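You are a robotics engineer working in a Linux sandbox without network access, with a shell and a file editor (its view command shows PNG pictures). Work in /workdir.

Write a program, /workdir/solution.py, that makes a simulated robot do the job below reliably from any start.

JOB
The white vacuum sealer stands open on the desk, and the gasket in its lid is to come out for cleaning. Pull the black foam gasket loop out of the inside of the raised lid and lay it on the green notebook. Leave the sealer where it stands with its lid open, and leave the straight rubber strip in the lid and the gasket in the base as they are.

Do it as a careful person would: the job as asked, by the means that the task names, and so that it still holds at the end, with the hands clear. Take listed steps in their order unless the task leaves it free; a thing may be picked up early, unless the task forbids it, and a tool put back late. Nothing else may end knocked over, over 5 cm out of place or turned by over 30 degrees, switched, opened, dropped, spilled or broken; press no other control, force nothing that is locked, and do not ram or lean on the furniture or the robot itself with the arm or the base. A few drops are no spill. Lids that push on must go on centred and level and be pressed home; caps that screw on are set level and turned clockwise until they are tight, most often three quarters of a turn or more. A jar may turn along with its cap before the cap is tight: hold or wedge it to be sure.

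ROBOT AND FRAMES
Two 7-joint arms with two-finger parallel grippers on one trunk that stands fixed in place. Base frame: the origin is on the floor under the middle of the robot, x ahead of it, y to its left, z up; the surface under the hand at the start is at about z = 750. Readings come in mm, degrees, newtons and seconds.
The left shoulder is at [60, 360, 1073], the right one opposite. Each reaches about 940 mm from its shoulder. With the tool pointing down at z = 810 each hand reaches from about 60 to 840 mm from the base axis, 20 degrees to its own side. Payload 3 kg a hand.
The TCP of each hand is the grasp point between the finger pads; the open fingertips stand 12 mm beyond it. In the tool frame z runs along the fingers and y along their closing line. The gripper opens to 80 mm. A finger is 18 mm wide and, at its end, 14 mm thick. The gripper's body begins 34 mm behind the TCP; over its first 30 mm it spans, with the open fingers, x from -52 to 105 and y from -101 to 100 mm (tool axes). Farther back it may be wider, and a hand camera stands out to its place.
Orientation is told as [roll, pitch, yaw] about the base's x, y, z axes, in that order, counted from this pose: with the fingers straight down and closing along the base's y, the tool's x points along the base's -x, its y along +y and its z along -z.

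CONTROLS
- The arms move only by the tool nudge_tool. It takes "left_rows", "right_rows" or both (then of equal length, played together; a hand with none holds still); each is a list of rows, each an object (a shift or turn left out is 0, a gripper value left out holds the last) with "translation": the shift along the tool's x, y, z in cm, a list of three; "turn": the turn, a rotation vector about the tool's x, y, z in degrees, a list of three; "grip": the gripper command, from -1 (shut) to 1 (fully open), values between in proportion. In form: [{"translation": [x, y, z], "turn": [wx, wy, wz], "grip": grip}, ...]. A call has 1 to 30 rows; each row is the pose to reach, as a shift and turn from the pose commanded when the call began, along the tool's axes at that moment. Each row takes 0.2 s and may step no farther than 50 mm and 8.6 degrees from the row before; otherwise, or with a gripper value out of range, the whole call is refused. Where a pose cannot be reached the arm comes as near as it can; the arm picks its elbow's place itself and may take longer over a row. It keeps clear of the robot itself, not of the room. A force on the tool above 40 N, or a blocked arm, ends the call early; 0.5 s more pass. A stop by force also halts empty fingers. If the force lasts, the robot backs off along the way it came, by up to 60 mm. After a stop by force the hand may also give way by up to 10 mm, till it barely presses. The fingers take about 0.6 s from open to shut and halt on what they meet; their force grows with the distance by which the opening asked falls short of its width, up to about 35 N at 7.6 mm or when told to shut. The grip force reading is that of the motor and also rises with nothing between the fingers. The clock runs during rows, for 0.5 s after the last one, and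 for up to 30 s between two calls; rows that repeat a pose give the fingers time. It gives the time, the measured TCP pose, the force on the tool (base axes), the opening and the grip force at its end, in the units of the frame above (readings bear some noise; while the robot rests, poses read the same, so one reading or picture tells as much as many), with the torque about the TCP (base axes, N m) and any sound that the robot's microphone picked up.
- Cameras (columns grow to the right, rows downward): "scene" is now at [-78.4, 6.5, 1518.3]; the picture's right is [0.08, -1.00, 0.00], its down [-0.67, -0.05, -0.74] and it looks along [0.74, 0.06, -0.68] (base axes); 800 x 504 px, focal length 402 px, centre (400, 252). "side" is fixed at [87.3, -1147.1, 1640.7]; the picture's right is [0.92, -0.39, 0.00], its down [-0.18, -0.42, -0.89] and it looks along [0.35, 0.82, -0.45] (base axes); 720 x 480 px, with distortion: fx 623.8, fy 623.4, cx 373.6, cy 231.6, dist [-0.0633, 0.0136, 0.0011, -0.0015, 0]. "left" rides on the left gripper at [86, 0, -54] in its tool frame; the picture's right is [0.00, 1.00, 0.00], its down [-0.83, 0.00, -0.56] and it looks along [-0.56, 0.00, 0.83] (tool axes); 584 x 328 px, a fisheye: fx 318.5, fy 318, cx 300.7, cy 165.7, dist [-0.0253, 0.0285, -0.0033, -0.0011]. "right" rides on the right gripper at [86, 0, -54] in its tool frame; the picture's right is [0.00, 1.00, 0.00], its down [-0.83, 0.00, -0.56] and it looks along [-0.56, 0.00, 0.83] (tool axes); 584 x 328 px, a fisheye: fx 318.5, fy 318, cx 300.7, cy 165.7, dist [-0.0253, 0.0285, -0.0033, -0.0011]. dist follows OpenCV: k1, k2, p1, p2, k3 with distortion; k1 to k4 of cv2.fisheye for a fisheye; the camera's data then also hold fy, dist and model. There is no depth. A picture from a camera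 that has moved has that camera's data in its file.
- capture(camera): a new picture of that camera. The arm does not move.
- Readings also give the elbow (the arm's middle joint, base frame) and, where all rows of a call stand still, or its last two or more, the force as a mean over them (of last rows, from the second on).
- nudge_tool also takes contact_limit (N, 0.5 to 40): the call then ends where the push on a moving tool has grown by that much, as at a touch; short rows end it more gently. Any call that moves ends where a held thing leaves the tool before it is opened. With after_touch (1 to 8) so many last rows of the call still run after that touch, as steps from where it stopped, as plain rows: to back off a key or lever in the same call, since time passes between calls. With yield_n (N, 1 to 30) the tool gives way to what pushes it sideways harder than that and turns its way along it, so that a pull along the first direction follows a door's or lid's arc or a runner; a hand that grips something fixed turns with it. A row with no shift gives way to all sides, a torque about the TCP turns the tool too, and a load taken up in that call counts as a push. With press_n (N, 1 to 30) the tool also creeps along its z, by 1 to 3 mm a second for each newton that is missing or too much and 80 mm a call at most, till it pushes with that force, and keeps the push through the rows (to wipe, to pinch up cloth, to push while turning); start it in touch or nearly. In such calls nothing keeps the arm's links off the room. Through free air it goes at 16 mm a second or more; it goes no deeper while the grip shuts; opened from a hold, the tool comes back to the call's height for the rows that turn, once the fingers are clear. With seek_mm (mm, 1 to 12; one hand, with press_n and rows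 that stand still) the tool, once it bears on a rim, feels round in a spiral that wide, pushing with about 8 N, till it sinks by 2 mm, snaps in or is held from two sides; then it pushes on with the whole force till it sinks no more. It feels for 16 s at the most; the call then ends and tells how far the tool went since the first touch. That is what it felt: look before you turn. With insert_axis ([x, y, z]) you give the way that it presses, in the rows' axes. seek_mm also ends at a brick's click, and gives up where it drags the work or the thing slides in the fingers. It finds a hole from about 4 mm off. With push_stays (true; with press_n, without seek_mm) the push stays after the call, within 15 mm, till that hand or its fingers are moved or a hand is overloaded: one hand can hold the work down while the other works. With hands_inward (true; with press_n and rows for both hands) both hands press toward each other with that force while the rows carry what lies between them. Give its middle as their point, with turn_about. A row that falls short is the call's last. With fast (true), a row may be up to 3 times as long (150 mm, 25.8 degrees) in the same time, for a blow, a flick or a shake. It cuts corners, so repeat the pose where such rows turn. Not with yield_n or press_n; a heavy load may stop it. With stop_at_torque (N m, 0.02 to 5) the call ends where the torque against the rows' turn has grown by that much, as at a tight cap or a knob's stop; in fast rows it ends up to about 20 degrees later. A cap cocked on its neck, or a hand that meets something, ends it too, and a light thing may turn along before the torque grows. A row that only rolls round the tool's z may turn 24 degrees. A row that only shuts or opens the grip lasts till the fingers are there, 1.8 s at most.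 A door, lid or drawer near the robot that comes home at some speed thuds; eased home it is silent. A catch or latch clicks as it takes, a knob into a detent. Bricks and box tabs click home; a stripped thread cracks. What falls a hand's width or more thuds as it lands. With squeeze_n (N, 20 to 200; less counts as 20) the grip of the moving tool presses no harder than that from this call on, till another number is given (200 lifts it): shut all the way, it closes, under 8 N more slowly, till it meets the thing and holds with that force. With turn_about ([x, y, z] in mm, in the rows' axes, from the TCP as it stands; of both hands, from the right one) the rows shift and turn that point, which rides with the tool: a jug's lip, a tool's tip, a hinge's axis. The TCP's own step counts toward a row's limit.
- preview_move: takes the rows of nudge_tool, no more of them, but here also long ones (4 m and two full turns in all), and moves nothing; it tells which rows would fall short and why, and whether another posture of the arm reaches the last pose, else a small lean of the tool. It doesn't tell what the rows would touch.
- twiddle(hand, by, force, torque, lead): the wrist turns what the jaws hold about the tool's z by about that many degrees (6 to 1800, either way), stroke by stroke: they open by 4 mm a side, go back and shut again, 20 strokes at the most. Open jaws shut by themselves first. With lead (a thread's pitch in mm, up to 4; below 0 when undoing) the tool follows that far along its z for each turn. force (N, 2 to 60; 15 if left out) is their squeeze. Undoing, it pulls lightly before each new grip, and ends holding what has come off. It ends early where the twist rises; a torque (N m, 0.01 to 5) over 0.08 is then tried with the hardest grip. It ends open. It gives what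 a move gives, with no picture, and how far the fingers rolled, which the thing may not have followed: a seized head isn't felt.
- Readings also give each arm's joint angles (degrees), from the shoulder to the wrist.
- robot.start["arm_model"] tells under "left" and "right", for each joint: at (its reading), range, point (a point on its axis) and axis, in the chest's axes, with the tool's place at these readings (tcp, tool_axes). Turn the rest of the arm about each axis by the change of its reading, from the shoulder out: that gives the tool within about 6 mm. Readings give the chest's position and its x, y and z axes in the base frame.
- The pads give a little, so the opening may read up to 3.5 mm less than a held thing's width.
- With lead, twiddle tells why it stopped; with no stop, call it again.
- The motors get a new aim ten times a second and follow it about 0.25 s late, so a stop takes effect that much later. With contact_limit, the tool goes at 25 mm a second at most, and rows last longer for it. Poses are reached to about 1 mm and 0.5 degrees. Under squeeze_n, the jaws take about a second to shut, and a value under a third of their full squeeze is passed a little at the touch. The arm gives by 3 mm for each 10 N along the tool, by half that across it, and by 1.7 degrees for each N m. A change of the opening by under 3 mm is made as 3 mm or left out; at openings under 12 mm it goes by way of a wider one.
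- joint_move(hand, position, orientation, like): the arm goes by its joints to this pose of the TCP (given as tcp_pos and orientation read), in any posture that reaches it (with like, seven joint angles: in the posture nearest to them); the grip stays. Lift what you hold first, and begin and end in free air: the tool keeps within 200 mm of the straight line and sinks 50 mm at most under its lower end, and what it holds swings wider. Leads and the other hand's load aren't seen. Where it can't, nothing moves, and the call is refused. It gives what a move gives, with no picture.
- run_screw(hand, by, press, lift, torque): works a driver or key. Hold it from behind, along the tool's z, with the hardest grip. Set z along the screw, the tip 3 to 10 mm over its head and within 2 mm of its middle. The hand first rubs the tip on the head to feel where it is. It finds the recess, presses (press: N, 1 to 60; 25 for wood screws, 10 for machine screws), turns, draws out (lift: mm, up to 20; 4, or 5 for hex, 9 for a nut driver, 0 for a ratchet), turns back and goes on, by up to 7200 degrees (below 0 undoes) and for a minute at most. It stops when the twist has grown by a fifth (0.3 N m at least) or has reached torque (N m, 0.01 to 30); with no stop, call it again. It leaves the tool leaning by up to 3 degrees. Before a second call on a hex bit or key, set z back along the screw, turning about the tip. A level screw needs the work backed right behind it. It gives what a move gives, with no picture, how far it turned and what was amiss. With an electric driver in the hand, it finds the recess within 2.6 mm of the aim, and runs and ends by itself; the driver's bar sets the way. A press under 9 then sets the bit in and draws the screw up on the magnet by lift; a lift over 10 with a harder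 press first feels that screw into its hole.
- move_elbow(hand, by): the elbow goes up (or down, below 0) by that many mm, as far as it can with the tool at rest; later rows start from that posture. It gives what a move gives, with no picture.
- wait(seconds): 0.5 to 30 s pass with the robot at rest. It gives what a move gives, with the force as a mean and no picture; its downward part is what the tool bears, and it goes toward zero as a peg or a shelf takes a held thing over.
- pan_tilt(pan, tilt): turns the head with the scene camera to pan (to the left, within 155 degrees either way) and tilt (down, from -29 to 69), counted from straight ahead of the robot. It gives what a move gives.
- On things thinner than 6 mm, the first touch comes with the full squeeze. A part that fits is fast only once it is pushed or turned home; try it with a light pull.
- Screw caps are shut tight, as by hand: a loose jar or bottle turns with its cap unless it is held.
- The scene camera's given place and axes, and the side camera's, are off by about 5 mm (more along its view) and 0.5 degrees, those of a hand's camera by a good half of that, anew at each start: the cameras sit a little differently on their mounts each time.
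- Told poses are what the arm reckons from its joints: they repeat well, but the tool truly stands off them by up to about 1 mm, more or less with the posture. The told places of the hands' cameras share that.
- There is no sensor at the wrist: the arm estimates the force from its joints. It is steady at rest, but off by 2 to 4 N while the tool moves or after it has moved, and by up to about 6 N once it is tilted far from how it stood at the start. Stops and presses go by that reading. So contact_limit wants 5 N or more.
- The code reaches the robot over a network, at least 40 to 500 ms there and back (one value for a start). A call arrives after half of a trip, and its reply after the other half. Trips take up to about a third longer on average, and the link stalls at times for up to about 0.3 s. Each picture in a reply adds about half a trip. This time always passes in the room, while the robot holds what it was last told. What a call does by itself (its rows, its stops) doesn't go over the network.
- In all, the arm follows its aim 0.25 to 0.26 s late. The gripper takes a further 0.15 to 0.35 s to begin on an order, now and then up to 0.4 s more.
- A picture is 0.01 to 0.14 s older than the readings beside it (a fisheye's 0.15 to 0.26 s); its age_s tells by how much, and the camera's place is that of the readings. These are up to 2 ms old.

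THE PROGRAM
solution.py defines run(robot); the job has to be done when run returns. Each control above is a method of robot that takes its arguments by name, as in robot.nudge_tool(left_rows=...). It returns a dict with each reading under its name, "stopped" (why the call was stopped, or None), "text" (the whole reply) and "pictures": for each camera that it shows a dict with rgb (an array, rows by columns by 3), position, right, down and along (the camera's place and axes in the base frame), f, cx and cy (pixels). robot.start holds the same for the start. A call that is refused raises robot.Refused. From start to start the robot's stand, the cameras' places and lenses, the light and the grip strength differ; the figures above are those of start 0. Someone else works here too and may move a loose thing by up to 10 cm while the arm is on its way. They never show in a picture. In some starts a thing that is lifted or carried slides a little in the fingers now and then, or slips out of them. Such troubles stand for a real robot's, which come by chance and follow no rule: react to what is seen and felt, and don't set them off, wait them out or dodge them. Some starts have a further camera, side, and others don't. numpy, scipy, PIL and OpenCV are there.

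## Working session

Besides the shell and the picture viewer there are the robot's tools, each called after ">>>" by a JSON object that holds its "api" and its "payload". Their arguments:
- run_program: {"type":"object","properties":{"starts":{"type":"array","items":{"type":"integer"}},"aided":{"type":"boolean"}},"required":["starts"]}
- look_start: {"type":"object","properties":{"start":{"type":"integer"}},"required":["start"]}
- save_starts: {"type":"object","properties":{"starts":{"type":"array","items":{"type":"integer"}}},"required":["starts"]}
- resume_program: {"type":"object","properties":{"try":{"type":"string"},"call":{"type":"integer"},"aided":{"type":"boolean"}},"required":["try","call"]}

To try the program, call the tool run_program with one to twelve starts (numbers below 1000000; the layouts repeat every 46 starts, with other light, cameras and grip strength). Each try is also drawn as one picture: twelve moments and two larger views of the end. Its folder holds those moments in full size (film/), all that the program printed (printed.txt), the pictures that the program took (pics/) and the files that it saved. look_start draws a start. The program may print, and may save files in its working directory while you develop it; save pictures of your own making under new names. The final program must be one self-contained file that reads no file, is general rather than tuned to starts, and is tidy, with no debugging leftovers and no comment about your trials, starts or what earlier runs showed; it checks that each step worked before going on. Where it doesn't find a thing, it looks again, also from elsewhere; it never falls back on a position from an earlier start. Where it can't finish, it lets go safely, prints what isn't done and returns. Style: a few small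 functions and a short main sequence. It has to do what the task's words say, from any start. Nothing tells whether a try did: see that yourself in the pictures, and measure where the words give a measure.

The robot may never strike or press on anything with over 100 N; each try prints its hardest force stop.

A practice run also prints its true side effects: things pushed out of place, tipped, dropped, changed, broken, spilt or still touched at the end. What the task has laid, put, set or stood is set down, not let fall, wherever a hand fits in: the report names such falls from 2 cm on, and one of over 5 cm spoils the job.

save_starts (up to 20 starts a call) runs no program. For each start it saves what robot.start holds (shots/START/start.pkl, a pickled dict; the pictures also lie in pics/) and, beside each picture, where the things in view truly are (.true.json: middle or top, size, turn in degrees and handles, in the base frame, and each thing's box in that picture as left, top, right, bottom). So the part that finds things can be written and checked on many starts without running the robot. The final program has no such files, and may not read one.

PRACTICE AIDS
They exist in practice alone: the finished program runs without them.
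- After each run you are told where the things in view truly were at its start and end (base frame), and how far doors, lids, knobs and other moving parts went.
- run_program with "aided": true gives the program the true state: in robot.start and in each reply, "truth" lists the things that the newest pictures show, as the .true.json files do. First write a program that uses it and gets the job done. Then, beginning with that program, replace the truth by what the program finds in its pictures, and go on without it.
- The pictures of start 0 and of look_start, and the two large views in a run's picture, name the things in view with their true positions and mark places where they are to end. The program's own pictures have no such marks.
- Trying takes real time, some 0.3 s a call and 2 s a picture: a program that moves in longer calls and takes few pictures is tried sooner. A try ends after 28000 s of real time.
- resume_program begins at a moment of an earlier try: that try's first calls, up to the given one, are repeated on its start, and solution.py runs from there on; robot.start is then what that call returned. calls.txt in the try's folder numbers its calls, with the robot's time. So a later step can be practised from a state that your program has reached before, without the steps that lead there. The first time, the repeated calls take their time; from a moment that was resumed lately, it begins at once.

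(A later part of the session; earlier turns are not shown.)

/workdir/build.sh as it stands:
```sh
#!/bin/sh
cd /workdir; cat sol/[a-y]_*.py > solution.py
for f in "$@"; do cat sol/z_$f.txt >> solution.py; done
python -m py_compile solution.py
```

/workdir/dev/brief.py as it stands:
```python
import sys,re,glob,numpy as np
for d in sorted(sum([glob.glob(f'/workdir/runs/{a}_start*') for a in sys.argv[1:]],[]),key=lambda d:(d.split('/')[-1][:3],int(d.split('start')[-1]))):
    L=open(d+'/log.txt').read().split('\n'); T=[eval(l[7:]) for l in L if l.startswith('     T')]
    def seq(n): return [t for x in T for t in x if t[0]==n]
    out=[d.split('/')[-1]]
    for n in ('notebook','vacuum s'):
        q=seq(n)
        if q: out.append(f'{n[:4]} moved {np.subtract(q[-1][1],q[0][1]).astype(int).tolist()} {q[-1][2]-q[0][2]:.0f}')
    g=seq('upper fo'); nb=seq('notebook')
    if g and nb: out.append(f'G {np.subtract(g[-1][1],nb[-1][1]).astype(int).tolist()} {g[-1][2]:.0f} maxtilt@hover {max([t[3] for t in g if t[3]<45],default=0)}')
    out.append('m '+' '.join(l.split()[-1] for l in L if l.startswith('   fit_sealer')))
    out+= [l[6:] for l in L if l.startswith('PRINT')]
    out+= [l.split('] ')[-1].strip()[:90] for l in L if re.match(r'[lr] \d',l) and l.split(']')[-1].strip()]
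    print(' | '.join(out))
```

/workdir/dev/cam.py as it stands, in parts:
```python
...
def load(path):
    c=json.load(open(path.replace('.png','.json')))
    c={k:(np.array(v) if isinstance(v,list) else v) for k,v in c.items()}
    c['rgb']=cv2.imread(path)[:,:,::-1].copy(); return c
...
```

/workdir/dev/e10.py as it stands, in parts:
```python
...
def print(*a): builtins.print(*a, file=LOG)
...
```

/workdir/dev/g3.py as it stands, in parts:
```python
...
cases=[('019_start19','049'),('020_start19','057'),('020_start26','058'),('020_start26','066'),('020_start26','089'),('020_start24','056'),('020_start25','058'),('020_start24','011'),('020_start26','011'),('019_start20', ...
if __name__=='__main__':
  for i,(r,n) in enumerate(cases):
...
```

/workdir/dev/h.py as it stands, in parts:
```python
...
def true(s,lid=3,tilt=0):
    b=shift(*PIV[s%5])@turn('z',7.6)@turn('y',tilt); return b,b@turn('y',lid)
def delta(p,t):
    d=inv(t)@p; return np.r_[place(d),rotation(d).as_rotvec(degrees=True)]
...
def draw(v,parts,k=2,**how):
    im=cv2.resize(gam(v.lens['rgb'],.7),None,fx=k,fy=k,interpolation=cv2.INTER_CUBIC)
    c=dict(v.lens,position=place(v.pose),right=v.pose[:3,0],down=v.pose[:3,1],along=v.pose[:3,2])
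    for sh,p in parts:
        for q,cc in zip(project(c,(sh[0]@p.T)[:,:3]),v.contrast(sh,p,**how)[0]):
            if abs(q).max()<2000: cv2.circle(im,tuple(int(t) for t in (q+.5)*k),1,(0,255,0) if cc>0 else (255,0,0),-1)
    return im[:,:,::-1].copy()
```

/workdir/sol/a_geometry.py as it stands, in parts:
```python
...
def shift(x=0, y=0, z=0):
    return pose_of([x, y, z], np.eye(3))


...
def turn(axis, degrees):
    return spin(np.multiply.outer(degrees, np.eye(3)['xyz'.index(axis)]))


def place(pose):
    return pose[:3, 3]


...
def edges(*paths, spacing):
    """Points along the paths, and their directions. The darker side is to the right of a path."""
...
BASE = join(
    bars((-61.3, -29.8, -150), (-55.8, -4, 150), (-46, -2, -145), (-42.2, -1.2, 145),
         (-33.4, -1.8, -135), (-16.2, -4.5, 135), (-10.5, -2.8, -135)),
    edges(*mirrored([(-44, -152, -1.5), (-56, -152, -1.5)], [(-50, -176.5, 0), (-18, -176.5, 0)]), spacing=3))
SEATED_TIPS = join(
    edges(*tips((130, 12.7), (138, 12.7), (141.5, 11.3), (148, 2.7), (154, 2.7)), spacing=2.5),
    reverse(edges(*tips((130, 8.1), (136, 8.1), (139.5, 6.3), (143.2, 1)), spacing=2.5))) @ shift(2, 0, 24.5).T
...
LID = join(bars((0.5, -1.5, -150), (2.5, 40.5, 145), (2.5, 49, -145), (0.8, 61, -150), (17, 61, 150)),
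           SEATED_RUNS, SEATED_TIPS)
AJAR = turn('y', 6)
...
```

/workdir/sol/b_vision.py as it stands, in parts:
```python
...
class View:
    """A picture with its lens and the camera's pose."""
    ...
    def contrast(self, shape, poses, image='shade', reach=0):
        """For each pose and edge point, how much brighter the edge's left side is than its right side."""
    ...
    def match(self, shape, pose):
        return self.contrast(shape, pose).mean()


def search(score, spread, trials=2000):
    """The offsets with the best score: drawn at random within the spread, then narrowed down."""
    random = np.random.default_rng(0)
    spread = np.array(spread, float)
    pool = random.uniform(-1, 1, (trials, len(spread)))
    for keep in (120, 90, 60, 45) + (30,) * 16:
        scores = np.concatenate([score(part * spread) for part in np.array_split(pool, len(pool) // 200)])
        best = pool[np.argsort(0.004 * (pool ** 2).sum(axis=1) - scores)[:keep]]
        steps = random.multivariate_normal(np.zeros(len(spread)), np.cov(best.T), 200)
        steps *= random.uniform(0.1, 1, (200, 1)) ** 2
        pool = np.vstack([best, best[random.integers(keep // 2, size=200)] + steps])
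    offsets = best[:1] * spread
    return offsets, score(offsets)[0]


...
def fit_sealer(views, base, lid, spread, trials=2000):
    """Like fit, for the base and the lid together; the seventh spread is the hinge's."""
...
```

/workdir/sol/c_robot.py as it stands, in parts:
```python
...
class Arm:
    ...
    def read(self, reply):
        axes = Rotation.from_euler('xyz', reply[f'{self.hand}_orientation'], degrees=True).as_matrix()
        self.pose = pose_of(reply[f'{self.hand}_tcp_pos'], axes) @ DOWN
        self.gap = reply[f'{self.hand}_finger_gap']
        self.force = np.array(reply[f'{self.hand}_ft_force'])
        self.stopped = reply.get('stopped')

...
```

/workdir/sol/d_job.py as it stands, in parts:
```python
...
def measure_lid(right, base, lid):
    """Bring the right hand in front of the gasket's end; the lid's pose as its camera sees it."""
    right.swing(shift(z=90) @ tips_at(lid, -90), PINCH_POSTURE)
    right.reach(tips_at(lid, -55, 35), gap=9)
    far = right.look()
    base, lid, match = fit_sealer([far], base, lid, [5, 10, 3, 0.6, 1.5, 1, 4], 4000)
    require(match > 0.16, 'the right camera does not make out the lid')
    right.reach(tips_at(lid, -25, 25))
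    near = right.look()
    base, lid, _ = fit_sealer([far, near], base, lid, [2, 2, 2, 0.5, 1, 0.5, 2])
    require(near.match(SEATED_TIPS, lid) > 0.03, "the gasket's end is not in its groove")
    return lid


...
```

>>> {"api": "run_program", "payload": {"starts": [5,6,7,8], "aided": true}}

```text
start 5: the program ran to its end; ended at 114 s after 55 calls; force stops 0; side effects: notebook was pushed out of place; picture: runs/027_start5/film.png
truly, at the start (base frame, mm): sealer lid middle [763.0, 18.0, 815.0], turned to 93.0 degrees (shut 0.0, open 93.0); notebook middle [490.0, -120.0, 756.0], turned -90.0 degrees; function four key middle [713.0, 307.0, 861.0], slid to -0.0 (shut 0.0, open 3.0); function three key middle [703.0, 323.0, 861.0], slid to -0.0 (shut 0.0, open 3.0); function five key middle [728.0, 283.0, 861.0], slid to -0.0 (shut 0.0, open 3.0); function two key middle [693.0, 339.0, 861.0], slid to -0.0 (shut 0.0, open 3.0); function six key middle [738.0, 267.0, 861.0], slid to -0.0 (shut 0.0, open 3.0); function one key middle [683.0, 355.0, 861.0], slid to -0.0 (shut 0.0, open 3.0); function seven key middle [749.0, 250.0, 861.0], slid to -0.0 (shut 0.0, open 3.0); stained hand towel middle [820.0, 247.0, 1013.0], its own corners [[699.0, 387.0, 898.0], [892.0, 80.0, 894.0], [923.0, 100.0, 846.0], [736.0, 404.0, 842.0]], 10% lying open; five key middle [709.0, 304.0, 840.0], slid to -0.0 (shut 0.0, open 3.0); six key middle [719.0, 288.0, 840.0], slid to -0.0 (shut 0.0, open 3.0); four key middle [699.0, 320.0, 840.0], slid to -0.0 (shut 0.0, open 3.0); function eight key middle [759.0, 234.0, 861.0], slid to -0.0 (shut 0.0, open 3.0); rubber sealing strip length middle [737.0, 141.0, 829.0], turned to -0.0 degrees (shut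 0.0, open 50.0); seven key middle [729.0, 272.0, 840.0], slid to -0.0 (shut 0.0, open 3.0)
truly, at the end (base frame, mm): sealer lid middle [767.0, 18.0, 813.0], turned to 100.0 degrees (shut 0.0, open 93.0); escape key middle [662.0, 387.0, 861.0], slid to -0.0 (shut 0.0, open 3.0); grave key middle [658.0, 384.0, 840.0], slid to -0.0 (shut 0.0, open 3.0); pink mouse left button middle [570.0, 389.0, 774.0], slid to -0.0 (shut 0.0, open 1.0); function one key middle [683.0, 355.0, 861.0], slid to -0.0 (shut 0.0, open 3.0); one key middle [668.0, 368.0, 840.0], slid to -0.0 (shut 0.0, open 3.0); tab key middle [657.0, 378.0, 822.0], slid to -0.0 (shut 0.0, open 3.0); new sealing strip length middle [500.0, -474.0, 753.0], turned to -0.0 degrees (shut 0.0, open 50.0); pink mouse right button middle [598.0, 385.0, 774.0], slid to -0.0 (shut 0.0, open 1.0); function two key middle [693.0, 339.0, 861.0], slid to -0.0 (shut 0.0, open 3.0); two key middle [678.0, 352.0, 840.0], slid to -0.0 (shut 0.0, open 3.0); pink mouse middle [579.0, 355.0, 769.0], turned -8.0 degrees; q key middle [669.0, 358.0, 822.0], slid to -0.0 (shut 0.0, open 3.0); caps lock key middle [654.0, 374.0, 803.0], slid to -0.0 (shut 0.0, open 3.0); new sealing strip length middle [500.0, -516.0, 753.0], turned to -0.0 degrees (shut 0.0, open 50.0); three key middle [688.0, 336.0, 840.0], slid to -0.0 (shut 0.0, open 3.0)
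truly, parts that move: sealer lid turns from 0 (shut) to 93 (open) degrees: 93 at the start, 93 to 100 on the way, 100 at the end; function four key slides from 0 (shut) to 3 (open) mm: -0 at the start, -0 to -0 on the way, -0 at the end; function three key slides from 0 (shut) to 3 (open) mm: -0 at the start, -0 to -0 on the way, -0 at the end; function five key slides from 0 (shut) to 3 (open) mm: -0 at the start, -0 to -0 on the way, -0 at the end; function two key slides from 0 (shut) to 3 (open) mm: -0 at the start, -0 to -0 on the way, -0 at the end; function six key slides from 0 (shut) to 3 (open) mm: -0 at the start, -0 to -0 on the way, -0 at the end; function one key slides from 0 (shut) to 3 (open) mm: -0 at the start, -0 to -0 on the way, -0 at the end; function seven key slides from 0 (shut) to 3 (open) mm: -0 at the start, -0 to -0 on the way, -0 at the end
Done: the gasket lies on the notebook and the sealer stands open.

start 6: the program ran to its end; ended at 141 s after 78 calls; force stops 0; side effects: notebook was pushed out of place; picture: runs/027_start6/film.png
truly, at the start (base frame, mm): sealer lid middle [813.0, -32.0, 815.0], turned to 93.0 degrees (shut 0.0, open 93.0); function two key middle [743.0, 289.0, 861.0], slid to -0.0 (shut 0.0, open 3.0); function three key middle [753.0, 273.0, 861.0], slid to -0.0 (shut 0.0, open 3.0); function one key middle [732.0, 305.0, 861.0], slid to -0.0 (shut 0.0, open 3.0); function four key middle [763.0, 257.0, 861.0], slid to -0.0 (shut 0.0, open 3.0); pink mouse rear side button middle [599.0, 304.0, 772.0], slid to -0.0 (shut 0.0, open 1.0); three key middle [738.0, 286.0, 840.0], slid to -0.0 (shut 0.0, open 3.0); four key middle [749.0, 270.0, 840.0], slid to -0.0 (shut 0.0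, open 3.0); function five key middle [778.0, 233.0, 861.0], slid to -0.0 (shut 0.0, open 3.0); two key middle [728.0, 302.0, 840.0], slid to -0.0 (shut 0.0, open 3.0); five key middle [759.0, 254.0, 840.0], slid to -0.0 (shut 0.0, open 3.0); escape key middle [712.0, 337.0, 861.0], slid to -0.0 (shut 0.0, open 3.0); round mouse mat middle [618.0, 267.0, 751.0], turned -90.0 degrees; one key middle [718.0, 318.0, 840.0], slid to -0.0 (shut 0.0, open 3.0); pink mouse top button middle [631.0, 317.0, 783.0], slid to -0.0 (shut 0.0, open 1.0); six key middle [769.0, 238.0, 840.0], slid to -0.0 (shut 0.0, open 3.0)
truly, at the end (base frame, mm): sealer lid middle [817.0, -32.0, 813.0], turned to 100.0 degrees (shut 0.0, open 93.0); escape key middle [712.0, 337.0, 861.0], slid to -0.0 (shut 0.0, open 3.0); pink mouse left button middle [620.0, 339.0, 774.0], slid to -0.0 (shut 0.0, open 1.0); new sealing strip length middle [550.0, -524.0, 753.0], turned to -0.0 degrees (shut 0.0, open 50.0); grave key middle [708.0, 334.0, 840.0], slid to -0.0 (shut 0.0, open 3.0); pink mouse right button middle [648.0, 335.0, 774.0], slid to -0.0 (shut 0.0, open 1.0); one key middle [718.0, 318.0, 840.0], slid to -0.0 (shut 0.0, open 3.0); pink mouse middle [629.0, 305.0, 769.0], turned -8.0 degrees; tab key middle [707.0, 328.0, 822.0], slid to -0.0 (shut 0.0, open 3.0); function one key middle [732.0, 305.0, 861.0], slid to -0.0 (shut 0.0, open 3.0); new sealing strip length middle [550.0, -566.0, 753.0], turned to -0.0 degrees (shut 0.0, open 50.0); two key middle [728.0, 302.0, 840.0], slid to -0.0 (shut 0.0, open 3.0); caps lock key middle [704.0, 324.0, 803.0], slid to -0.0 (shut 0.0, open 3.0); q key middle [719.0, 308.0, 822.0], slid to -0.0 (shut 0.0, open 3.0); function two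 key middle [743.0, 289.0, 861.0], slid to -0.0 (shut 0.0, open 3.0); round mouse mat middle [618.0, 267.0, 751.0], turned -90.0 degrees
truly, parts that move: sealer lid turns from 0 (shut) to 93 (open) degrees: 93 at the start, 93 to 100 on the way, 100 at the end; function two key slides from 0 (shut) to 3 (open) mm: -0 at the start, -0 to -0 on the way, -0 at the end; function three key slides from 0 (shut) to 3 (open) mm: -0 at the start, -0 to -0 on the way, -0 at the end; function one key slides from 0 (shut) to 3 (open) mm: -0 at the start, -0 to -0 on the way, -0 at the end; function four key slides from 0 (shut) to 3 (open) mm: -0 at the start, -0 to -0 on the way, -0 at the end; pink mouse rear side button slides from 0 (shut) to 1 (open) mm: -0 at the start, -0 to -0 on the way, -0 at the end; three key slides from 0 (shut) to 3 (open) mm: -0 at the start, -0 to -0 on the way, -0 at the end; four key slides from 0 (shut) to 3 (open) mm: -0 at the start, -0 to -0 on the way, -0 at the end
Trouble: the gasket's end is not in its groove
Done: the gasket lies on the notebook and the sealer stands open.

start 7: the program ran to its end; ended at 109 s after 54 calls; force stops 0; side effects: none; picture: runs/027_start7/film.png
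truly, at the start (base frame, mm): sealer lid middle [813.0, 68.0, 815.0], turned to 93.0 degrees (shut 0.0, open 93.0); notebook middle [540.0, -70.0, 756.0], turned -90.0 degrees; function one key middle [733.0, 405.0, 861.0], slid to -0.0 (shut 0.0, open 3.0); escape key middle [712.0, 437.0, 861.0], slid to -0.0 (shut 0.0, open 3.0); function two key middle [743.0, 389.0, 861.0], slid to -0.0 (shut 0.0, open 3.0); function three key middle [753.0, 373.0, 861.0], slid to -0.0 (shut 0.0, open 3.0); function four key middle [763.0, 357.0, 861.0], slid to -0.0 (shut 0.0, open 3.0); one key middle [718.0, 418.0, 840.0], slid to -0.0 (shut 0.0, open 3.0); two key middle [728.0, 402.0, 840.0], slid to -0.0 (shut 0.0, open 3.0); grave key middle [708.0, 434.0, 840.0], slid to -0.0 (shut 0.0, open 3.0); three key middle [738.0, 386.0, 840.0], slid to -0.0 (shut 0.0, open 3.0); function five key middle [778.0, 333.0, 861.0], slid to -0.0 (shut 0.0, open 3.0); four key middle [749.0, 370.0, 840.0], slid to -0.0 (shut 0.0, open 3.0); five key middle [759.0, 354.0, 840.0], slid to -0.0 (shut 0.0, open 3.0); function six key middle [788.0, 317.0, 861.0], slid to -0.0 (shut 0.0, open 3.0); q key middle [719.0, 408.0, 822.0], slid to -0.0 (shut 0.0, open 3.0)
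truly, at the end (base frame, mm): sealer lid middle [817.0, 68.0, 813.0], turned to 100.0 degrees (shut 0.0, open 93.0); new sealing strip length middle [550.0, -424.0, 753.0], turned to -0.0 degrees (shut 0.0, open 50.0); new sealing strip length middle [550.0, -466.0, 753.0], turned to -0.0 degrees (shut 0.0, open 50.0); escape key middle [712.0, 437.0, 861.0], slid to -0.0 (shut 0.0, open 3.0); pink mouse left button middle [620.0, 439.0, 774.0], slid to -0.0 (shut 0.0, open 1.0); new sealing strip length middle [550.0, -508.0, 753.0], turned to 0.0 degrees (shut 0.0, open 50.0); grave key middle [708.0, 434.0, 840.0], slid to -0.0 (shut 0.0, open 3.0); pink mouse middle [629.0, 405.0, 769.0], turned -8.0 degrees; function one key middle [733.0, 405.0, 861.0], slid to -0.0 (shut 0.0, open 3.0); one key middle [718.0, 418.0, 840.0], slid to -0.0 (shut 0.0, open 3.0); pink mouse right button middle [648.0, 435.0, 774.0], slid to -0.0 (shut 0.0, open 1.0); steel screw dish middle [612.0, -465.0, 760.0], turned -90.0 degrees; round mouse mat middle [618.0, 367.0, 751.0], turned -90.0 degrees; tab key middle [707.0, 428.0, 822.0], slid to -0.0 (shut 0.0, open 3.0); new sealing strip middle [550.0, -550.0, 754.0], turned -90.0 degrees; two key middle [728.0, 402.0, 840.0], slid to -0.0 (shut 0.0, open 3.0)
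truly, parts that move: sealer lid turns from 0 (shut) to 93 (open) degrees: 93 at the start, 93 to 100 on the way, 100 at the end; function one key slides from 0 (shut) to 3 (open) mm: -0 at the start, -0 to -0 on the way, -0 at the end; escape key slides from 0 (shut) to 3 (open) mm: -0 at the start, -0 to -0 on the way, -0 at the end; function two key slides from 0 (shut) to 3 (open) mm: -0 at the start, -0 to -0 on the way, -0 at the end; function three key slides from 0 (shut) to 3 (open) mm: -0 at the start, -0 to -0 on the way, -0 at the end; function four key slides from 0 (shut) to 3 (open) mm: -0 at the start, -0 to -0 on the way, -0 at the end; one key slides from 0 (shut) to 3 (open) mm: -0 at the start, -0 to -0 on the way, -0 at the end; two key slides from 0 (shut) to 3 (open) mm: -0 at the start, -0 to -0 on the way, -0 at the end
Trouble: the sealer is not where the head saw it
Done: the gasket lies on the notebook and the sealer stands open.

start 8: the program ran to its end; ended at 96 s after 54 calls; force stops 0; side effects: none; picture: runs/027_start8/film.png
truly, at the start (base frame, mm): sealer lid middle [863.0, 18.0, 815.0], turned to 93.0 degrees (shut 0.0, open 93.0); notebook middle [590.0, -120.0, 756.0], turned -90.0 degrees; rubber sealing strip length middle [871.0, -108.0, 829.0], turned to -0.0 degrees (shut 0.0, open 50.0); round mouse mat middle [668.0, 317.0, 751.0], turned -90.0 degrees; rubber sealing strip length middle [865.0, -67.0, 829.0], turned to 0.0 degrees (shut 0.0, open 50.0); pink mouse middle [679.0, 355.0, 769.0], turned -8.0 degrees; pink mouse left button middle [670.0, 389.0, 774.0], slid to -0.0 (shut 0.0, open 1.0); rubber sealing strip length middle [860.0, -25.0, 829.0], turned to 0.2 degrees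 (shut 0.0, open 50.0); escape key middle [762.0, 387.0, 861.0], slid to -0.0 (shut 0.0, open 3.0); pink mouse right button middle [698.0, 385.0, 774.0], slid to -0.0 (shut 0.0, open 1.0); grave key middle [758.0, 384.0, 840.0], slid to -0.0 (shut 0.0, open 3.0); function one key middle [783.0, 355.0, 861.0], slid to -0.0 (shut 0.0, open 3.0); one key middle [768.0, 368.0, 840.0], slid to -0.0 (shut 0.0, open 3.0); rubber sealing strip middle [854.0, 16.0, 829.0], turned -82.0 degrees; scrap of tape middle [687.0, 68.0, 751.0], turned -70.0 degrees; tab key middle [757.0, 378.0, 822.0], slid to -0.0 (shut 0.0, open 3.0)
truly, at the end (base frame, mm): sealer lid middle [867.0, 18.0, 813.0], turned to 100.0 degrees (shut 0.0, open 93.0); new sealing strip length middle [600.0, -474.0, 753.0], turned to -0.0 degrees (shut 0.0, open 50.0); new sealing strip length middle [600.0, -516.0, 753.0], turned to -0.0 degrees (shut 0.0, open 50.0); pink mouse left button middle [670.0, 389.0, 774.0], slid to -0.0 (shut 0.0, open 1.0); escape key middle [762.0, 387.0, 861.0], slid to -0.0 (shut 0.0, open 3.0); pink mouse middle [679.0, 355.0, 769.0], turned -8.0 degrees; new sealing strip length middle [600.0, -558.0, 753.0], turned to 0.0 degrees (shut 0.0, open 50.0); pink mouse right button middle [698.0, 385.0, 774.0], slid to -0.0 (shut 0.0, open 1.0); grave key middle [758.0, 384.0, 840.0], slid to -0.0 (shut 0.0, open 3.0); round mouse mat middle [668.0, 317.0, 751.0], turned -90.0 degrees; steel screw dish middle [662.0, -515.0, 760.0], turned -90.0 degrees; one key middle [768.0, 368.0, 840.0], slid to -0.0 (shut 0.0, open 3.0); tab key middle [757.0, 378.0, 822.0], slid to -0.0 (shut 0.0, open 3.0); function one key middle [783.0, 355.0, 861.0], slid to -0.0 (shut 0.0,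 open 3.0); new sealing strip middle [600.0, -600.0, 754.0], turned -90.0 degrees; two key middle [778.0, 352.0, 840.0], slid to -0.0 (shut 0.0, open 3.0)
truly, parts that move: sealer lid turns from 0 (shut) to 93 (open) degrees: 93 at the start, 93 to 100 on the way, 100 at the end; rubber sealing strip length turns from 0 (shut) to 50 (open) degrees: -0 at the start, -0 to -0 on the way, -0 at the end; rubber sealing strip length turns from 0 (shut) to 50 (open) degrees: 0 at the start, 0 to 0 on the way, -0 at the end; pink mouse left button slides from 0 (shut) to 1 (open) mm: -0 at the start, -0 to -0 on the way, -0 at the end; rubber sealing strip length turns from 0 (shut) to 50 (open) degrees: 0.2 at the start, 0.2 to 0.2 on the way, 0.2 at the end; escape key slides from 0 (shut) to 3 (open) mm: -0 at the start, -0 to -0 on the way, -0 at the end; pink mouse right button slides from 0 (shut) to 1 (open) mm: -0 at the start, -0 to -0 on the way, -0 at the end; grave key slides from 0 (shut) to 3 (open) mm: -0 at the start, -0 to -0 on the way, -0 at the end
Trouble: the sealer is not where the head saw it
Done: the gasket lies on the notebook and the sealer stands open.
```

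```bash
cd /workdir && python dev/brief.py $(ls runs | tail -1 | cut -c1-3)
```

```text
027_start5 | note moved [-103, 2, 0] -1 | vacu moved [0, 0, 0] 0 | G [0, -4, 10] -144 maxtilt@hover 9 | m 0.38 0.42 0.38 0.27 0.25 0.27 | test move ('n', -95, 0) | Done: the gasket lies on the notebook and the sealer stands open. | stopped in row 4 (right hand): the force on the tool changed by as much as was asked; the 
027_start6 | note moved [-4, 93, 0] 2 | vacu moved [0, 0, 0] 0 | G [1, -3, 10] -144 maxtilt@hover 1 | m 0.34 0.39 0.36 0.29 0.25 0.32 0.40 0.37 0.29 0.26 0.24 | test move ('t', 0, 90) | Trouble: the gasket's end is not in its groove | Done: the gasket lies on the notebook and the sealer stands open.
027_start7 | note moved [0, 0, 0] 0 | vacu moved [0, 0, 0] 0 | G [-4, 0, 10] -142 maxtilt@hover 2 | m 0.35 0.06 0.35 0.37 0.36 0.28 0.25 0.25 | test move ('s', 70, -70) | Trouble: the sealer is not where the head saw it | Done: the gasket lies on the notebook and the sealer stands open.
027_start8 | note moved [0, 0, 0] 0 | vacu moved [0, 0, 0] 0 | G [-2, 1, 10] -144 maxtilt@hover 2 | m 0.42 0.09 0.42 0.40 0.36 0.27 0.25 0.30 | test move ('s', -90, 30) | Trouble: the sealer is not where the head saw it | Done: the gasket lies on the notebook and the sealer stands open.
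```

```bash
cd /workdir && grep -n "fit_sealer\|   match\|PRINT\|   fit " runs/027_start6/log.txt | cut -c1-120; for d in runs/02[0-7]_start* runs/019_start*; do grep -A3 "fit_sealer" $d/log.txt | grep "match" | awk '{printf "%s ", $2}'; echo $d; done | grep -v "^runs"; ls runs/027_start6/pics/*right.png
```

```text
2:   fit [ 2.5 -0.2 -5.3] rv[0.  0.1 0.1] 0.59
4:   fit [0.1 1.2 0.2] rv[ 0.3  0.2 -0.2] 0.54
9:   fit_sealer [795.1 -31.5 784. ] rv[0.  0.  7.8] lid 4.0 0.34
10:   match 0.31
11:   fit [ 533.9 -171.1  762.5] rv[0. 0. 0.] 0.72
12:PRINT test move ('t', 0, 90)
24:   fit_sealer [798.5 -29.2 784.1] rv[0.  0.  7.7] lid 3.0 0.39
27:   fit_sealer [798.5 -29.2 784.1] rv[0.1 0.  7.8] lid 3.0 0.36
28:   match 0.43
38:   fit_sealer [800.1 -38.1 784.2] rv[-0.  -1.5  7.7] lid 10.6 0.29
41:   fit_sealer [799.9 -38.2 784.1] rv[-0.  -1.3  7.6] lid 10.1 0.25
42:   match 0.03
49:PRINT Trouble: the gasket's end is not in its groove
55:   fit_sealer [795.9 -31.3 784. ] rv[0.  0.  7.9] lid 7.0 0.32
56:   match 0.26
57:   fit [530.7 -78.3 762.5] rv[0.  0.  2.6] 0.75
60:   fit_sealer [798.9 -31.5 784. ] rv[0.  0.  7.7] lid 10.0 0.40
63:   fit_sealer [798.7 -31.7 784.4] rv[ 0.1 -0.   7.8] lid 9.8 0.37
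64:   match 0.42
72:   fit_sealer [799.3 -32.8 784.2] rv[ 0.1 -1.3  7.8] lid 9.8 0.29
75:   fit_sealer [799.4 -32.5 784.2] rv[ 0.1 -1.2  7.8] lid 9.5 0.26
76:   match 0.1
95:   fit [534.8 -81.  762.5] rv[0.  0.  2.9] 0.43
109:   fit_sealer [796.2 -31.2 784. ] rv[0.  0.  7.8] lid 6.5 0.24
110:   match -0.03
111:   fit [530.8 -78.7 762.5] rv[0.  0.  2.6] 0.71
113:PRINT Done: the gasket lies on the notebook and the sealer stands open.
0.32 0.33 0.1 runs/020_start19
0.34 0.29 0.15 runs/020_start24
0.44 0.37 0.15 runs/020_start25
0.45 0.41 0.12 runs/020_start26
0.31 0.33 0.15 -0.03 -0.02 -0.03 runs/021_start24
0.31 0.44 0.13 -0.02 0.28 -0.03 -0.03 0.36 -0.02 -0.01 0.37 -0.02 -0.01 0.34 -0.03 -0.03 0.37 -0.03 runs/021_start25
0.41 0.44 0.13 -0.06 0.38 -0.07 -0.06 runs/021_start26
-0.02 0.27 -0.03 -0.03 runs/022_start25
-0.02 0.28 runs/023_start25
-0.03 0.23 -0.02 0.28 -0.03 0.28 runs/024_start24
-0.02 0.23 -0.02 0.31 -0.02 0.32 -0.03 0.31 runs/025_start24
-0.02 0.22 -0.03 -0.03 runs/026_start24
0.32 0.47 0.09 -0.02 runs/027_start5
0.31 0.43 0.03 0.26 0.42 0.1 -0.03 runs/027_start6
0.31 0.31 0.45 0.13 -0.02 runs/027_start7
0.34 0.34 0.42 0.13 -0.05 runs/027_start8
runs/027_start6/pics/000_right.png
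runs/027_start6/pics/033_right.png
runs/027_start6/pics/036_right.png
runs/027_start6/pics/066_right.png
runs/027_start6/pics/069_right.png
runs/027_start6/pics/085_right.png
```

```bash
cd /workdir/dev && cat > y1.py <<'P'
from h import *
ims=[]
for r,ns in (('027_start6',('033','036')),('027_start6',('066','069'))):
  for n in ns:
    v=View(load(f'/workdir/runs/{r}/pics/{n}_right.png'))
    b,l=true(6,9.5,-1.2)
    b,l,m=fit_sealer([v],b,l,[5,6,4,1,1.5,1,3],8000)
    ys=np.arange(-10,11,1.)
    print(r,n,delta(b,true(6,9.5,-1.2)[0]),round(m,3))
    tot=[np.hstack([v.contrast(BASE,b@shift(y=y)),v.contrast(LID,l@shift(y=y))]).mean() for y in ys]
    print('  all ',np.round((np.array(tot)-m)*1000).astype(int))
    print('  tips',np.round(np.array([v.match(SEATED_TIPS,l@shift(y=y)) for y in ys])*100).astype(int))
    if len(ims)<2: ims.append(draw(v,[(BASE,b),(LID,l)],k=2))
cv2.imwrite('/tmp/v/a.png',np.vstack(ims))
P
python y1.py
```

```text
027_start6 033 [ 0.12  1.72  0.23 -0.64  0.18 -0.59] 0.306
  all  [-50 -46 -43 -40 -36 -31 -29 -27 -21 -10   0 -16 -30 -41 -44 -49 -57 -62 -61 -61 -62]
  tips [ 3  4  5  6  8 13 18 21 25 30 32 25 18 13  9  5  3  2  3  4  4]
027_start6 036 [-0.44  2.24  0.27 -0.42  0.2   0.08] 0.224
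  all  [-18 -16 -17 -14 -10 -11 -14 -17 -18 -11   0 -11 -19 -22 -21 -23 -27 -29 -34 -35 -35]
  tips [ 1  0  0  1  2  3  4  5  6  9 11  7  5  4  3  2  2  2  2  2  2]
027_start6 066 [ 0.43  1.66 -0.01 -0.61  0.36 -0.49] 0.294
  all  [-29 -23 -21 -22 -21 -20 -21 -20 -15  -9   0 -14 -26 -34 -35 -39 -41 -41 -40 -45 -45]
  tips [ 7  8  9 10 12 14 15 17 18 20 22 17 11  9  8  7  6  7  7  7  5]
027_start6 069 [ 1.09  2.03 -0.11 -0.33 -0.21  0.3 ] 0.234
  all  [-12 -19 -20 -20 -21 -17 -15 -15 -16 -11   0 -16 -27 -30 -31 -27 -30 -30 -31 -33 -39]
  tips [ 5  4  3  3  2  3  4  5  5  8 11  7  5  4  3  2  1  1  2  2  1]
```

View /tmp/v/a.png

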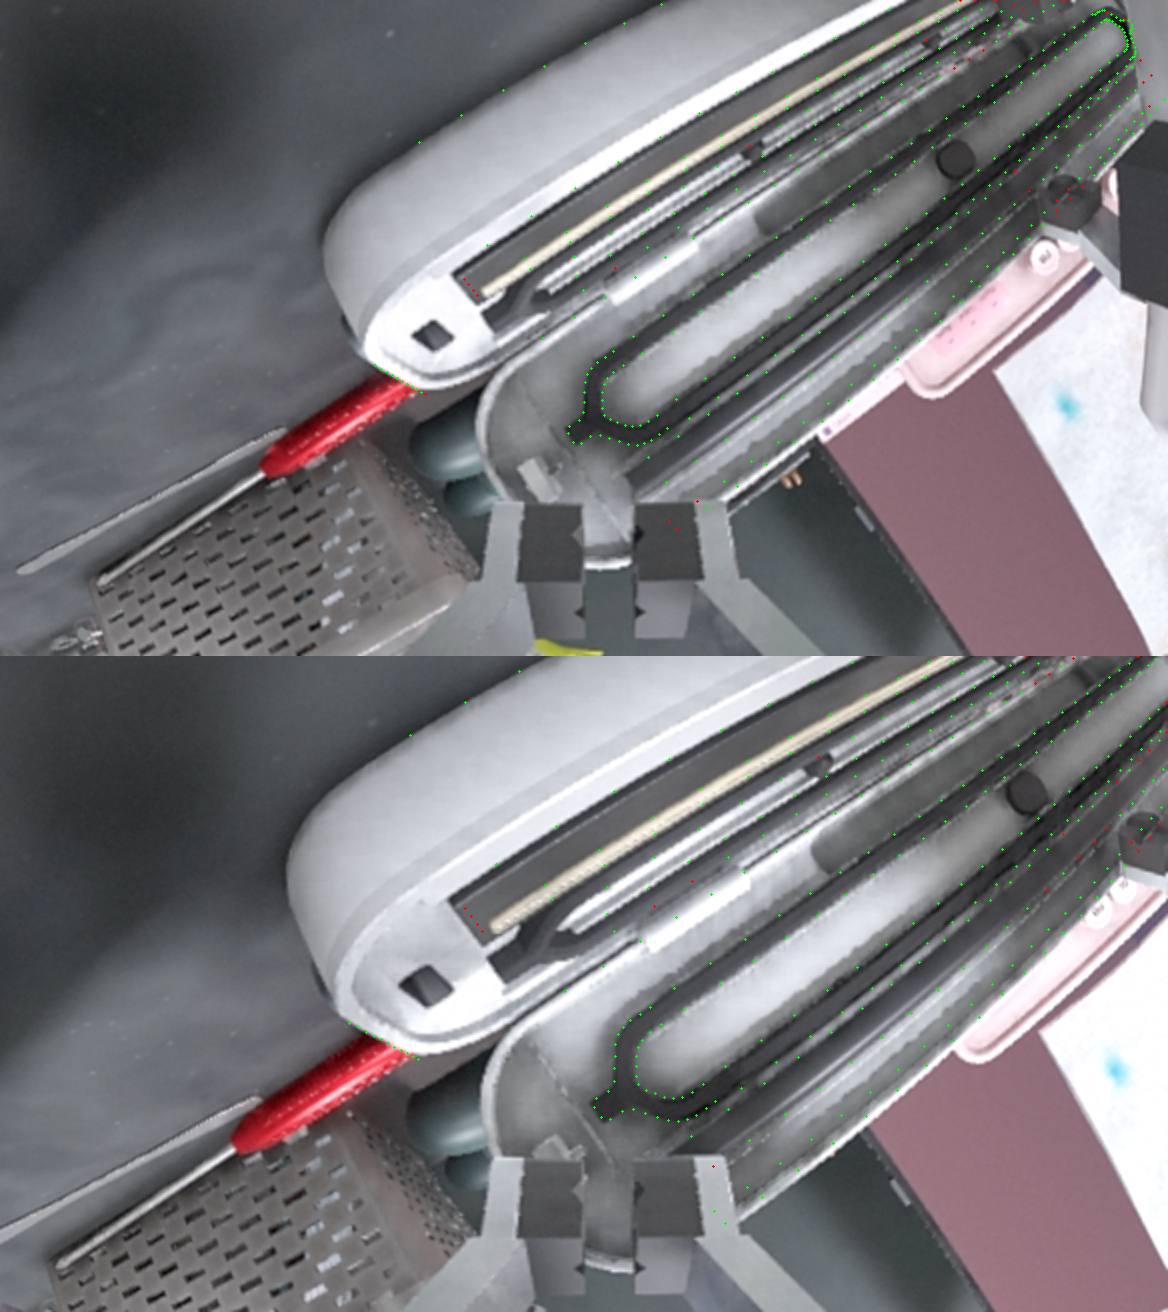

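```bash
cd /workdir/dev && cat > y2.py <<'P'
from h import *
import h
V=[]
for d in sorted(glob.glob('/workdir/runs/01[89]_start*')+glob.glob('/workdir/runs/027_start*')+glob.glob('/workdir/runs/021_start*')):
    s=int(d.split('start')[1]); fr=sorted(glob.glob(d+'/pics/*right.png')); fl=sorted(glob.glob(d+'/pics/*left.png'))
    V.append((s,View(load(fr[1])),View(load(fl[-2]))))
if __name__=='__main__':
  ys=np.arange(149,182,1.)
  prof={k:[] for k in 'abc'}
  for s,v,_ in V:
    b,l=true(s,9.5,-1.2)
    c=[fit_sealer([v],b@shift(y=y),l@shift(y=y),[5,3,4,1,1.5,1,3],3000) for y in (-4,0,4)]
    b,l,m=max(c,key=lambda t:t[2])
    prof['a'].append([v.match(edges([(-44,-y,-1.5),(-56,-y,-1.5)],spacing=3),b) for y in ys])
    prof['b'].append([v.match(edges([(-50,-y,0),(-18,-y,0)],spacing=3),b) for y in ys])
  print(ys.astype(int))
  for k in 'ab': print(k,np.round(np.mean(prof[k],0)*100).astype(int), np.round(ys[np.argmax(prof[k],1)]).astype(int))
P
python y2.py
```

```text
[149 150 151 152 153 154 155 156 157 158 159 160 161 162 163 164 165 166 167 168 169 170 171 172 173 174 175 176 177 178 179 180 181]
a [ -3 -15 -11   1  45  15  -6  -3  -1   0   2   1 -15 -10  -2  -4  -7  -3  14   9  -1  -1   0   0   1  17   9 -11 -55 -16   6   4   4] [153 154 153 153 153 153 153 153 153 153 154 153 153 153 153 154 153 153 154 153 153]
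b [  4  11   7   1 -21 -23   0   3   3   2   0   8  20   1  -1   1   3  -8 -18   0   2   0  -1  -2 -21 -13  12  49  33  -3  -5  -6  -6] [176 177 176 176 176 176 176 177 176 176 176 176 176 176 176 176 176 176 177 176 176]
```

```bash
cd /workdir && cat > dev/y3.py <<'P'
from y2 import *
import y2
rng=np.random.default_rng(1); bad=0; N=0; t=time.time(); sp=[]; spl=[]
for s,v,vl in V:
    b,l=true(s,9.5,-1.2); R=[]; RL=[]
    for k in range(5):
        d=shift(*rng.uniform(-1,1,3)*[2,7,1])@turn('z',rng.uniform(-.3,.3))
        b0=true(s)[0]@d
        bb,ll,m=fit_sealer([v],b0@turn('y',-1),b0@turn('y',8),[5,10,3,0.6,1.5,1,4],4000); R.append((m,*place(ll@shift(2,-143,19))))
        if k<3:
            b0=true(s)[0]@shift(rng.uniform(-5,20),rng.uniform(-12,12))@turn('z',rng.uniform(-.7,.7))
            bb,ll,m=fit_sealer([vl],b0,b0@AJAR,[30,30,2,0,0,2,5],8000); RL.append((m,*place(bb)))
    R=np.array(R); e=norm(R[:,1:]-R[R[:,0].argmax(),1:],axis=1); sp+=list(e)
    RL=np.array(RL); spl+=list(norm(RL[:,1:]-RL[RL[:,0].argmax(),1:],axis=1))
print('R',np.percentile(sp,[50,80,90,95,100]),(np.array(sp)>1.5).sum(),len(sp),'L',np.percentile(spl,[50,80,90,95,100]),round(time.time()-t))
P
cd dev; python y3.py; cd ..; python - <<'P'
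g=open('sol/a_geometry.py').read().replace("[(-44, -152, -1.5), (-56, -152, -1.5)]","[(-44, -153.2, -1.5), (-56, -153.2, -1.5)]")
open('sol/a_geometry.py','w').write(g)
v=open('sol/b_vision.py').read()
v=v.replace('''        pool = np.vstack([best, best[random.integers(keep // 2, size=200)] + steps])
''','''        leaps = np.repeat(best[:1], 100, axis=0)
        leaps[range(100), random.integers(len(spread), size=100)] = random.uniform(-1, 1, 100)
        pool = np.vstack([best, best[random.integers(keep // 2, size=200)] + steps, leaps])
''')
open('sol/b_vision.py','w').write(v)
P
cd dev; python y3.py
```

```text
R [0.4  1.05 1.36 1.67 8.63] 9 105 L [ 0.31  0.92  1.16  3.67 29.09] 174
R [0.3  0.66 0.83 0.96 8.46] 3 105 L [ 0.44  1.56  3.22  3.73 10.23] 211
```

```bash
cd /workdir/dev && cat > y4.py <<'P'
from y2 import *
rng=np.random.default_rng(1)
for s,v,vl in V:
    R=[];O=[]
    for k in range(5):
        d=shift(*rng.uniform(-1,1,3)*[2,7,1])@turn('z',rng.uniform(-.3,.3))
        b0=true(s)[0]@d
        bb,ll,m=fit_sealer([v],b0@turn('y',-1),b0@turn('y',8),[5,10,3,0.6,1.5,1,4],4000); R.append((m,*place(ll@shift(2,-143,19)))); O.append((m,delta(bb,true(s)[0]),delta(ll,bb)[4],v.match(SEATED_TIPS,ll),place(d)))
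        if k<3: rng.uniform(-5,20),rng.uniform(-12,12),rng.uniform(-.7,.7)
    R=np.array(R); e=norm(R[:,1:]-R[R[:,0].argmax(),1:],axis=1)
    if e.max()>1.5:
        for o,ee in zip(O,e): print(s,round(ee,1),round(o[0],3),o[1],round(o[2],1),round(o[3],2),o[4])
P
python y4.py
```

```text
19 7.3 0.238 [ 0.19  0.55  2.86  0.32 -2.59  0.89] 5.8 0.24 [ 1.54 -2.57 -0.96]
19 2.7 0.302 [-1.18  1.23  3.39 -0.22 -2.74 -0.09] 4.7 0.32 [ 1.01 -2.27 -0.74]
19 0.6 0.329 [-2.84  1.26  3.78 -0.19 -1.83 -0.42] 5.0 0.33 [-1.67  5.98  0.24]
19 8.5 0.226 [ 0.77  0.21  2.57  0.42 -2.53  1.11] 5.3 0.22 [ 0.53  1.63 -0.94]
19 0.0 0.334 [-3.55  1.4   3.91 -0.23 -1.66 -0.5 ] 6.0 0.33 [1.15 5.81 0.34]
```

```bash
cd /workdir && sed -i 's/near.match(SEATED_TIPS, lid) > 0.03/near.match(SEATED_TIPS, lid) > 0.04/' sol/d_job.py && ./build.sh && wc solution.py && awk 'length>120{print FILENAME": "FNR": "length}' solution.py; python -m pyflakes solution.py 2>&1 | head; sed -n '/- vision/,$p' solution.py | sed -n '1,125p'
```

```text
  602  3183 26041 solution.py
python3.13: No module named pyflakes
# ---------------------------------------------------------------- vision

class View:
    """A picture with its lens and the camera's pose."""

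    def __init__(self, picture, pose=None):
        if pose is None:
            pose = pose_of(picture['position'], np.transpose([picture[k] for k in ('right', 'down', 'along')]))
        self.lens, self.pose = picture, pose
        rgb = cv2.GaussianBlur(picture['rgb'].astype(np.float32), (0, 0), 0.8)
        grey = rgb.mean(axis=2)
        self.light = np.log(grey + 5)
        self.shade = grey / (cv2.GaussianBlur(grey, (0, 0), 8) + 10)
        self.green = np.clip(5 * (rgb[..., 1] - rgb[..., ::2].max(axis=2)) / (rgb[..., 1] + 10) - 0.5, 0, 1)

    def sample(self, image, points):
        """The image's values at points given in the camera's frame; NaN where they are out of sight."""
        side = norm(points[..., :2], axis=-1) + 1e-9
        if self.lens.get('model') == 'fisheye':
            angle = np.arctan2(side, points[..., 2])
            scale = angle * np.polyval([*self.lens['dist'][::-1], 1], angle ** 2) / side
        else:
            scale = 1 / np.maximum(points[..., 2], 1e-3)
        column = self.lens['cx'] + self.lens['f'] * scale * points[..., 0]
        row = self.lens['cy'] + self.lens.get('fy', self.lens['f']) * scale * points[..., 1]
        return map_coordinates(image, [row, column], order=1, cval=np.nan)

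    def overhead(self, image, plane, xs, ys):
        """A grid of points on a plane, and the image's values there."""
        x, y = np.meshgrid(xs, ys, indexing='ij')
        grid = np.dstack([x, y, np.zeros(x.shape), np.ones(x.shape)]) @ plane.T
        return grid[..., :3], self.sample(image, grid @ inv(self.pose)[:3].T)

    def contrast(self, shape, poses, image='shade', reach=0):
        """For each pose and edge point, how much brighter the edge's left side is than its right side."""
        points, directions = shape[:, None] @ (inv(self.pose) @ poses)[..., :3, :].swapaxes(-1, -2)
        across = np.cross(directions, points)
        across /= norm(across, axis=-1, keepdims=True)
        reach = np.maximum(reach, norm(points, axis=-1, keepdims=True) / self.lens['f'])
        left, right = (self.sample(getattr(self, image), points + across * d) for d in (reach, -reach))
        return np.nan_to_num(left - right)

    def match(self, shape, pose):
        return self.contrast(shape, pose).mean()


def search(score, spread, trials=2000):
    """The offsets with the best score: drawn at random within the spread, then narrowed down."""
    random = np.random.default_rng(0)
    spread = np.array(spread, float)
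    pool = random.uniform(-1, 1, (trials, len(spread)))
    for keep in (120, 90, 60, 45) + (30,) * 16:
        scores = np.concatenate([score(part * spread) for part in np.array_split(pool, len(pool) // 200)])
        best = pool[np.argsort(0.004 * (pool ** 2).sum(axis=1) - scores)[:keep]]
        steps = random.multivariate_normal(np.zeros(len(spread)), np.cov(best.T), 200)
        steps *= random.uniform(0.1, 1, (200, 1)) ** 2
        leaps = np.repeat(best[:1], 100, axis=0)
        leaps[range(100), random.integers(len(spread), size=100)] = random.uniform(-1, 1, 100)
        pool = np.vstack([best, best[random.integers(keep // 2, size=200)] + steps, leaps])
    offsets = best[:1] * spread
    return offsets, score(offsets)[0]


def displaced(pose, offsets):
    """The pose shifted and turned along its own axes by each row of offsets."""
    return pose @ pose_of(offsets[:, :3], np.eye(3)[None].repeat(len(offsets), 0)) @ spin(offsets[:, 3:6])


def fit(views, shape, pose, spread, trials=2000, **how):
    """The pose near the given one at which the shape matches the views best, and how well it does."""
    def score(offsets):
        return np.hstack([view.contrast(shape, displaced(pose, offsets), **how) for view in views]).mean(axis=-1)

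    offsets, match = search(score, spread, trials)
    return displaced(pose, offsets)[0], match


def fit_sealer(views, base, lid, spread, trials=2000):
    """Like fit, for the base and the lid together; the seventh spread is the hinge's."""
    def poses(offsets):
        bases = displaced(base, offsets)
        return bases, bases @ inv(base) @ lid @ turn('y', offsets[:, 6])

    def score(offsets):
        parts = [view.contrast(*part) for view in views for part in zip((BASE, LID), poses(offsets))]
        return np.hstack(parts).mean(axis=-1)

    offsets, match = search(score, spread, trials)
    return *(pose[0] for pose in poses(offsets)), match


def see_sealer(view):
    """The rough pose of the open sealer's base and whether the gasket is in its lid; None if it does not show."""
    guess = shift(700, 0, DESK + HINGE_HEIGHT)
    base, lid, match = fit_sealer([view], guess, guess @ AJAR, [250, 350, 0, 0, 0, 35, 4], 25000)
    return (base, view.match(SEATED_RUNS, lid) > 0.1) if match > 0.15 else None


def see_notebook(view):
    """The pose of the notebook's cover, or None if too little of it shows."""
    cover = shift(z=DESK + NOTEBOOK_THICKNESS)
    grid, green = view.overhead(view.green, cover, range(150, 1000, 4), range(-700, 700, 4))
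    labels = cv2.connectedComponents((green > 0.5).astype(np.uint8))[1]
    if not labels.any():
        return None
    middle = grid[labels == np.bincount(labels[labels > 0]).argmax()].mean(axis=0)
    pose, match = fit([view], NOTEBOOK, shift(*middle), [70, 70, 0, 0, 0, 90], 5000, image='green', reach=5)
    return pose if match > 0.4 else None


def lying(x, y, z, direction):
    """The pose of the gasket flat on a surface at height z."""
    return shift(x, y, z + GASKET_HALF_THICKNESS) @ turn('z', direction - 90) @ turn('y', 90)


def see_gasket(view, base):
    """The pose of the gasket if it lies in front of the sealer, else None: a loop of thin dark lines."""
    grid, light = view.overhead(view.light, base @ shift(z=3 - HINGE_HEIGHT), range(-560, -60, 2), range(-400, 300, 2))
    lines = np.minimum(cv2.morphologyEx(np.nan_to_num(light), cv2.MORPH_BLACKHAT, np.ones((7, 7))), 0.2)
    lines -= cv2.GaussianBlur(lines, (0, 0), 4)

    def along(points):
        rows, columns = np.round(points[:, :2] / 2 + 80).astype(int).T
        kernel = np.zeros((161, 161), np.float32)
        kernel[rows, columns] = 1 / len(points)
```

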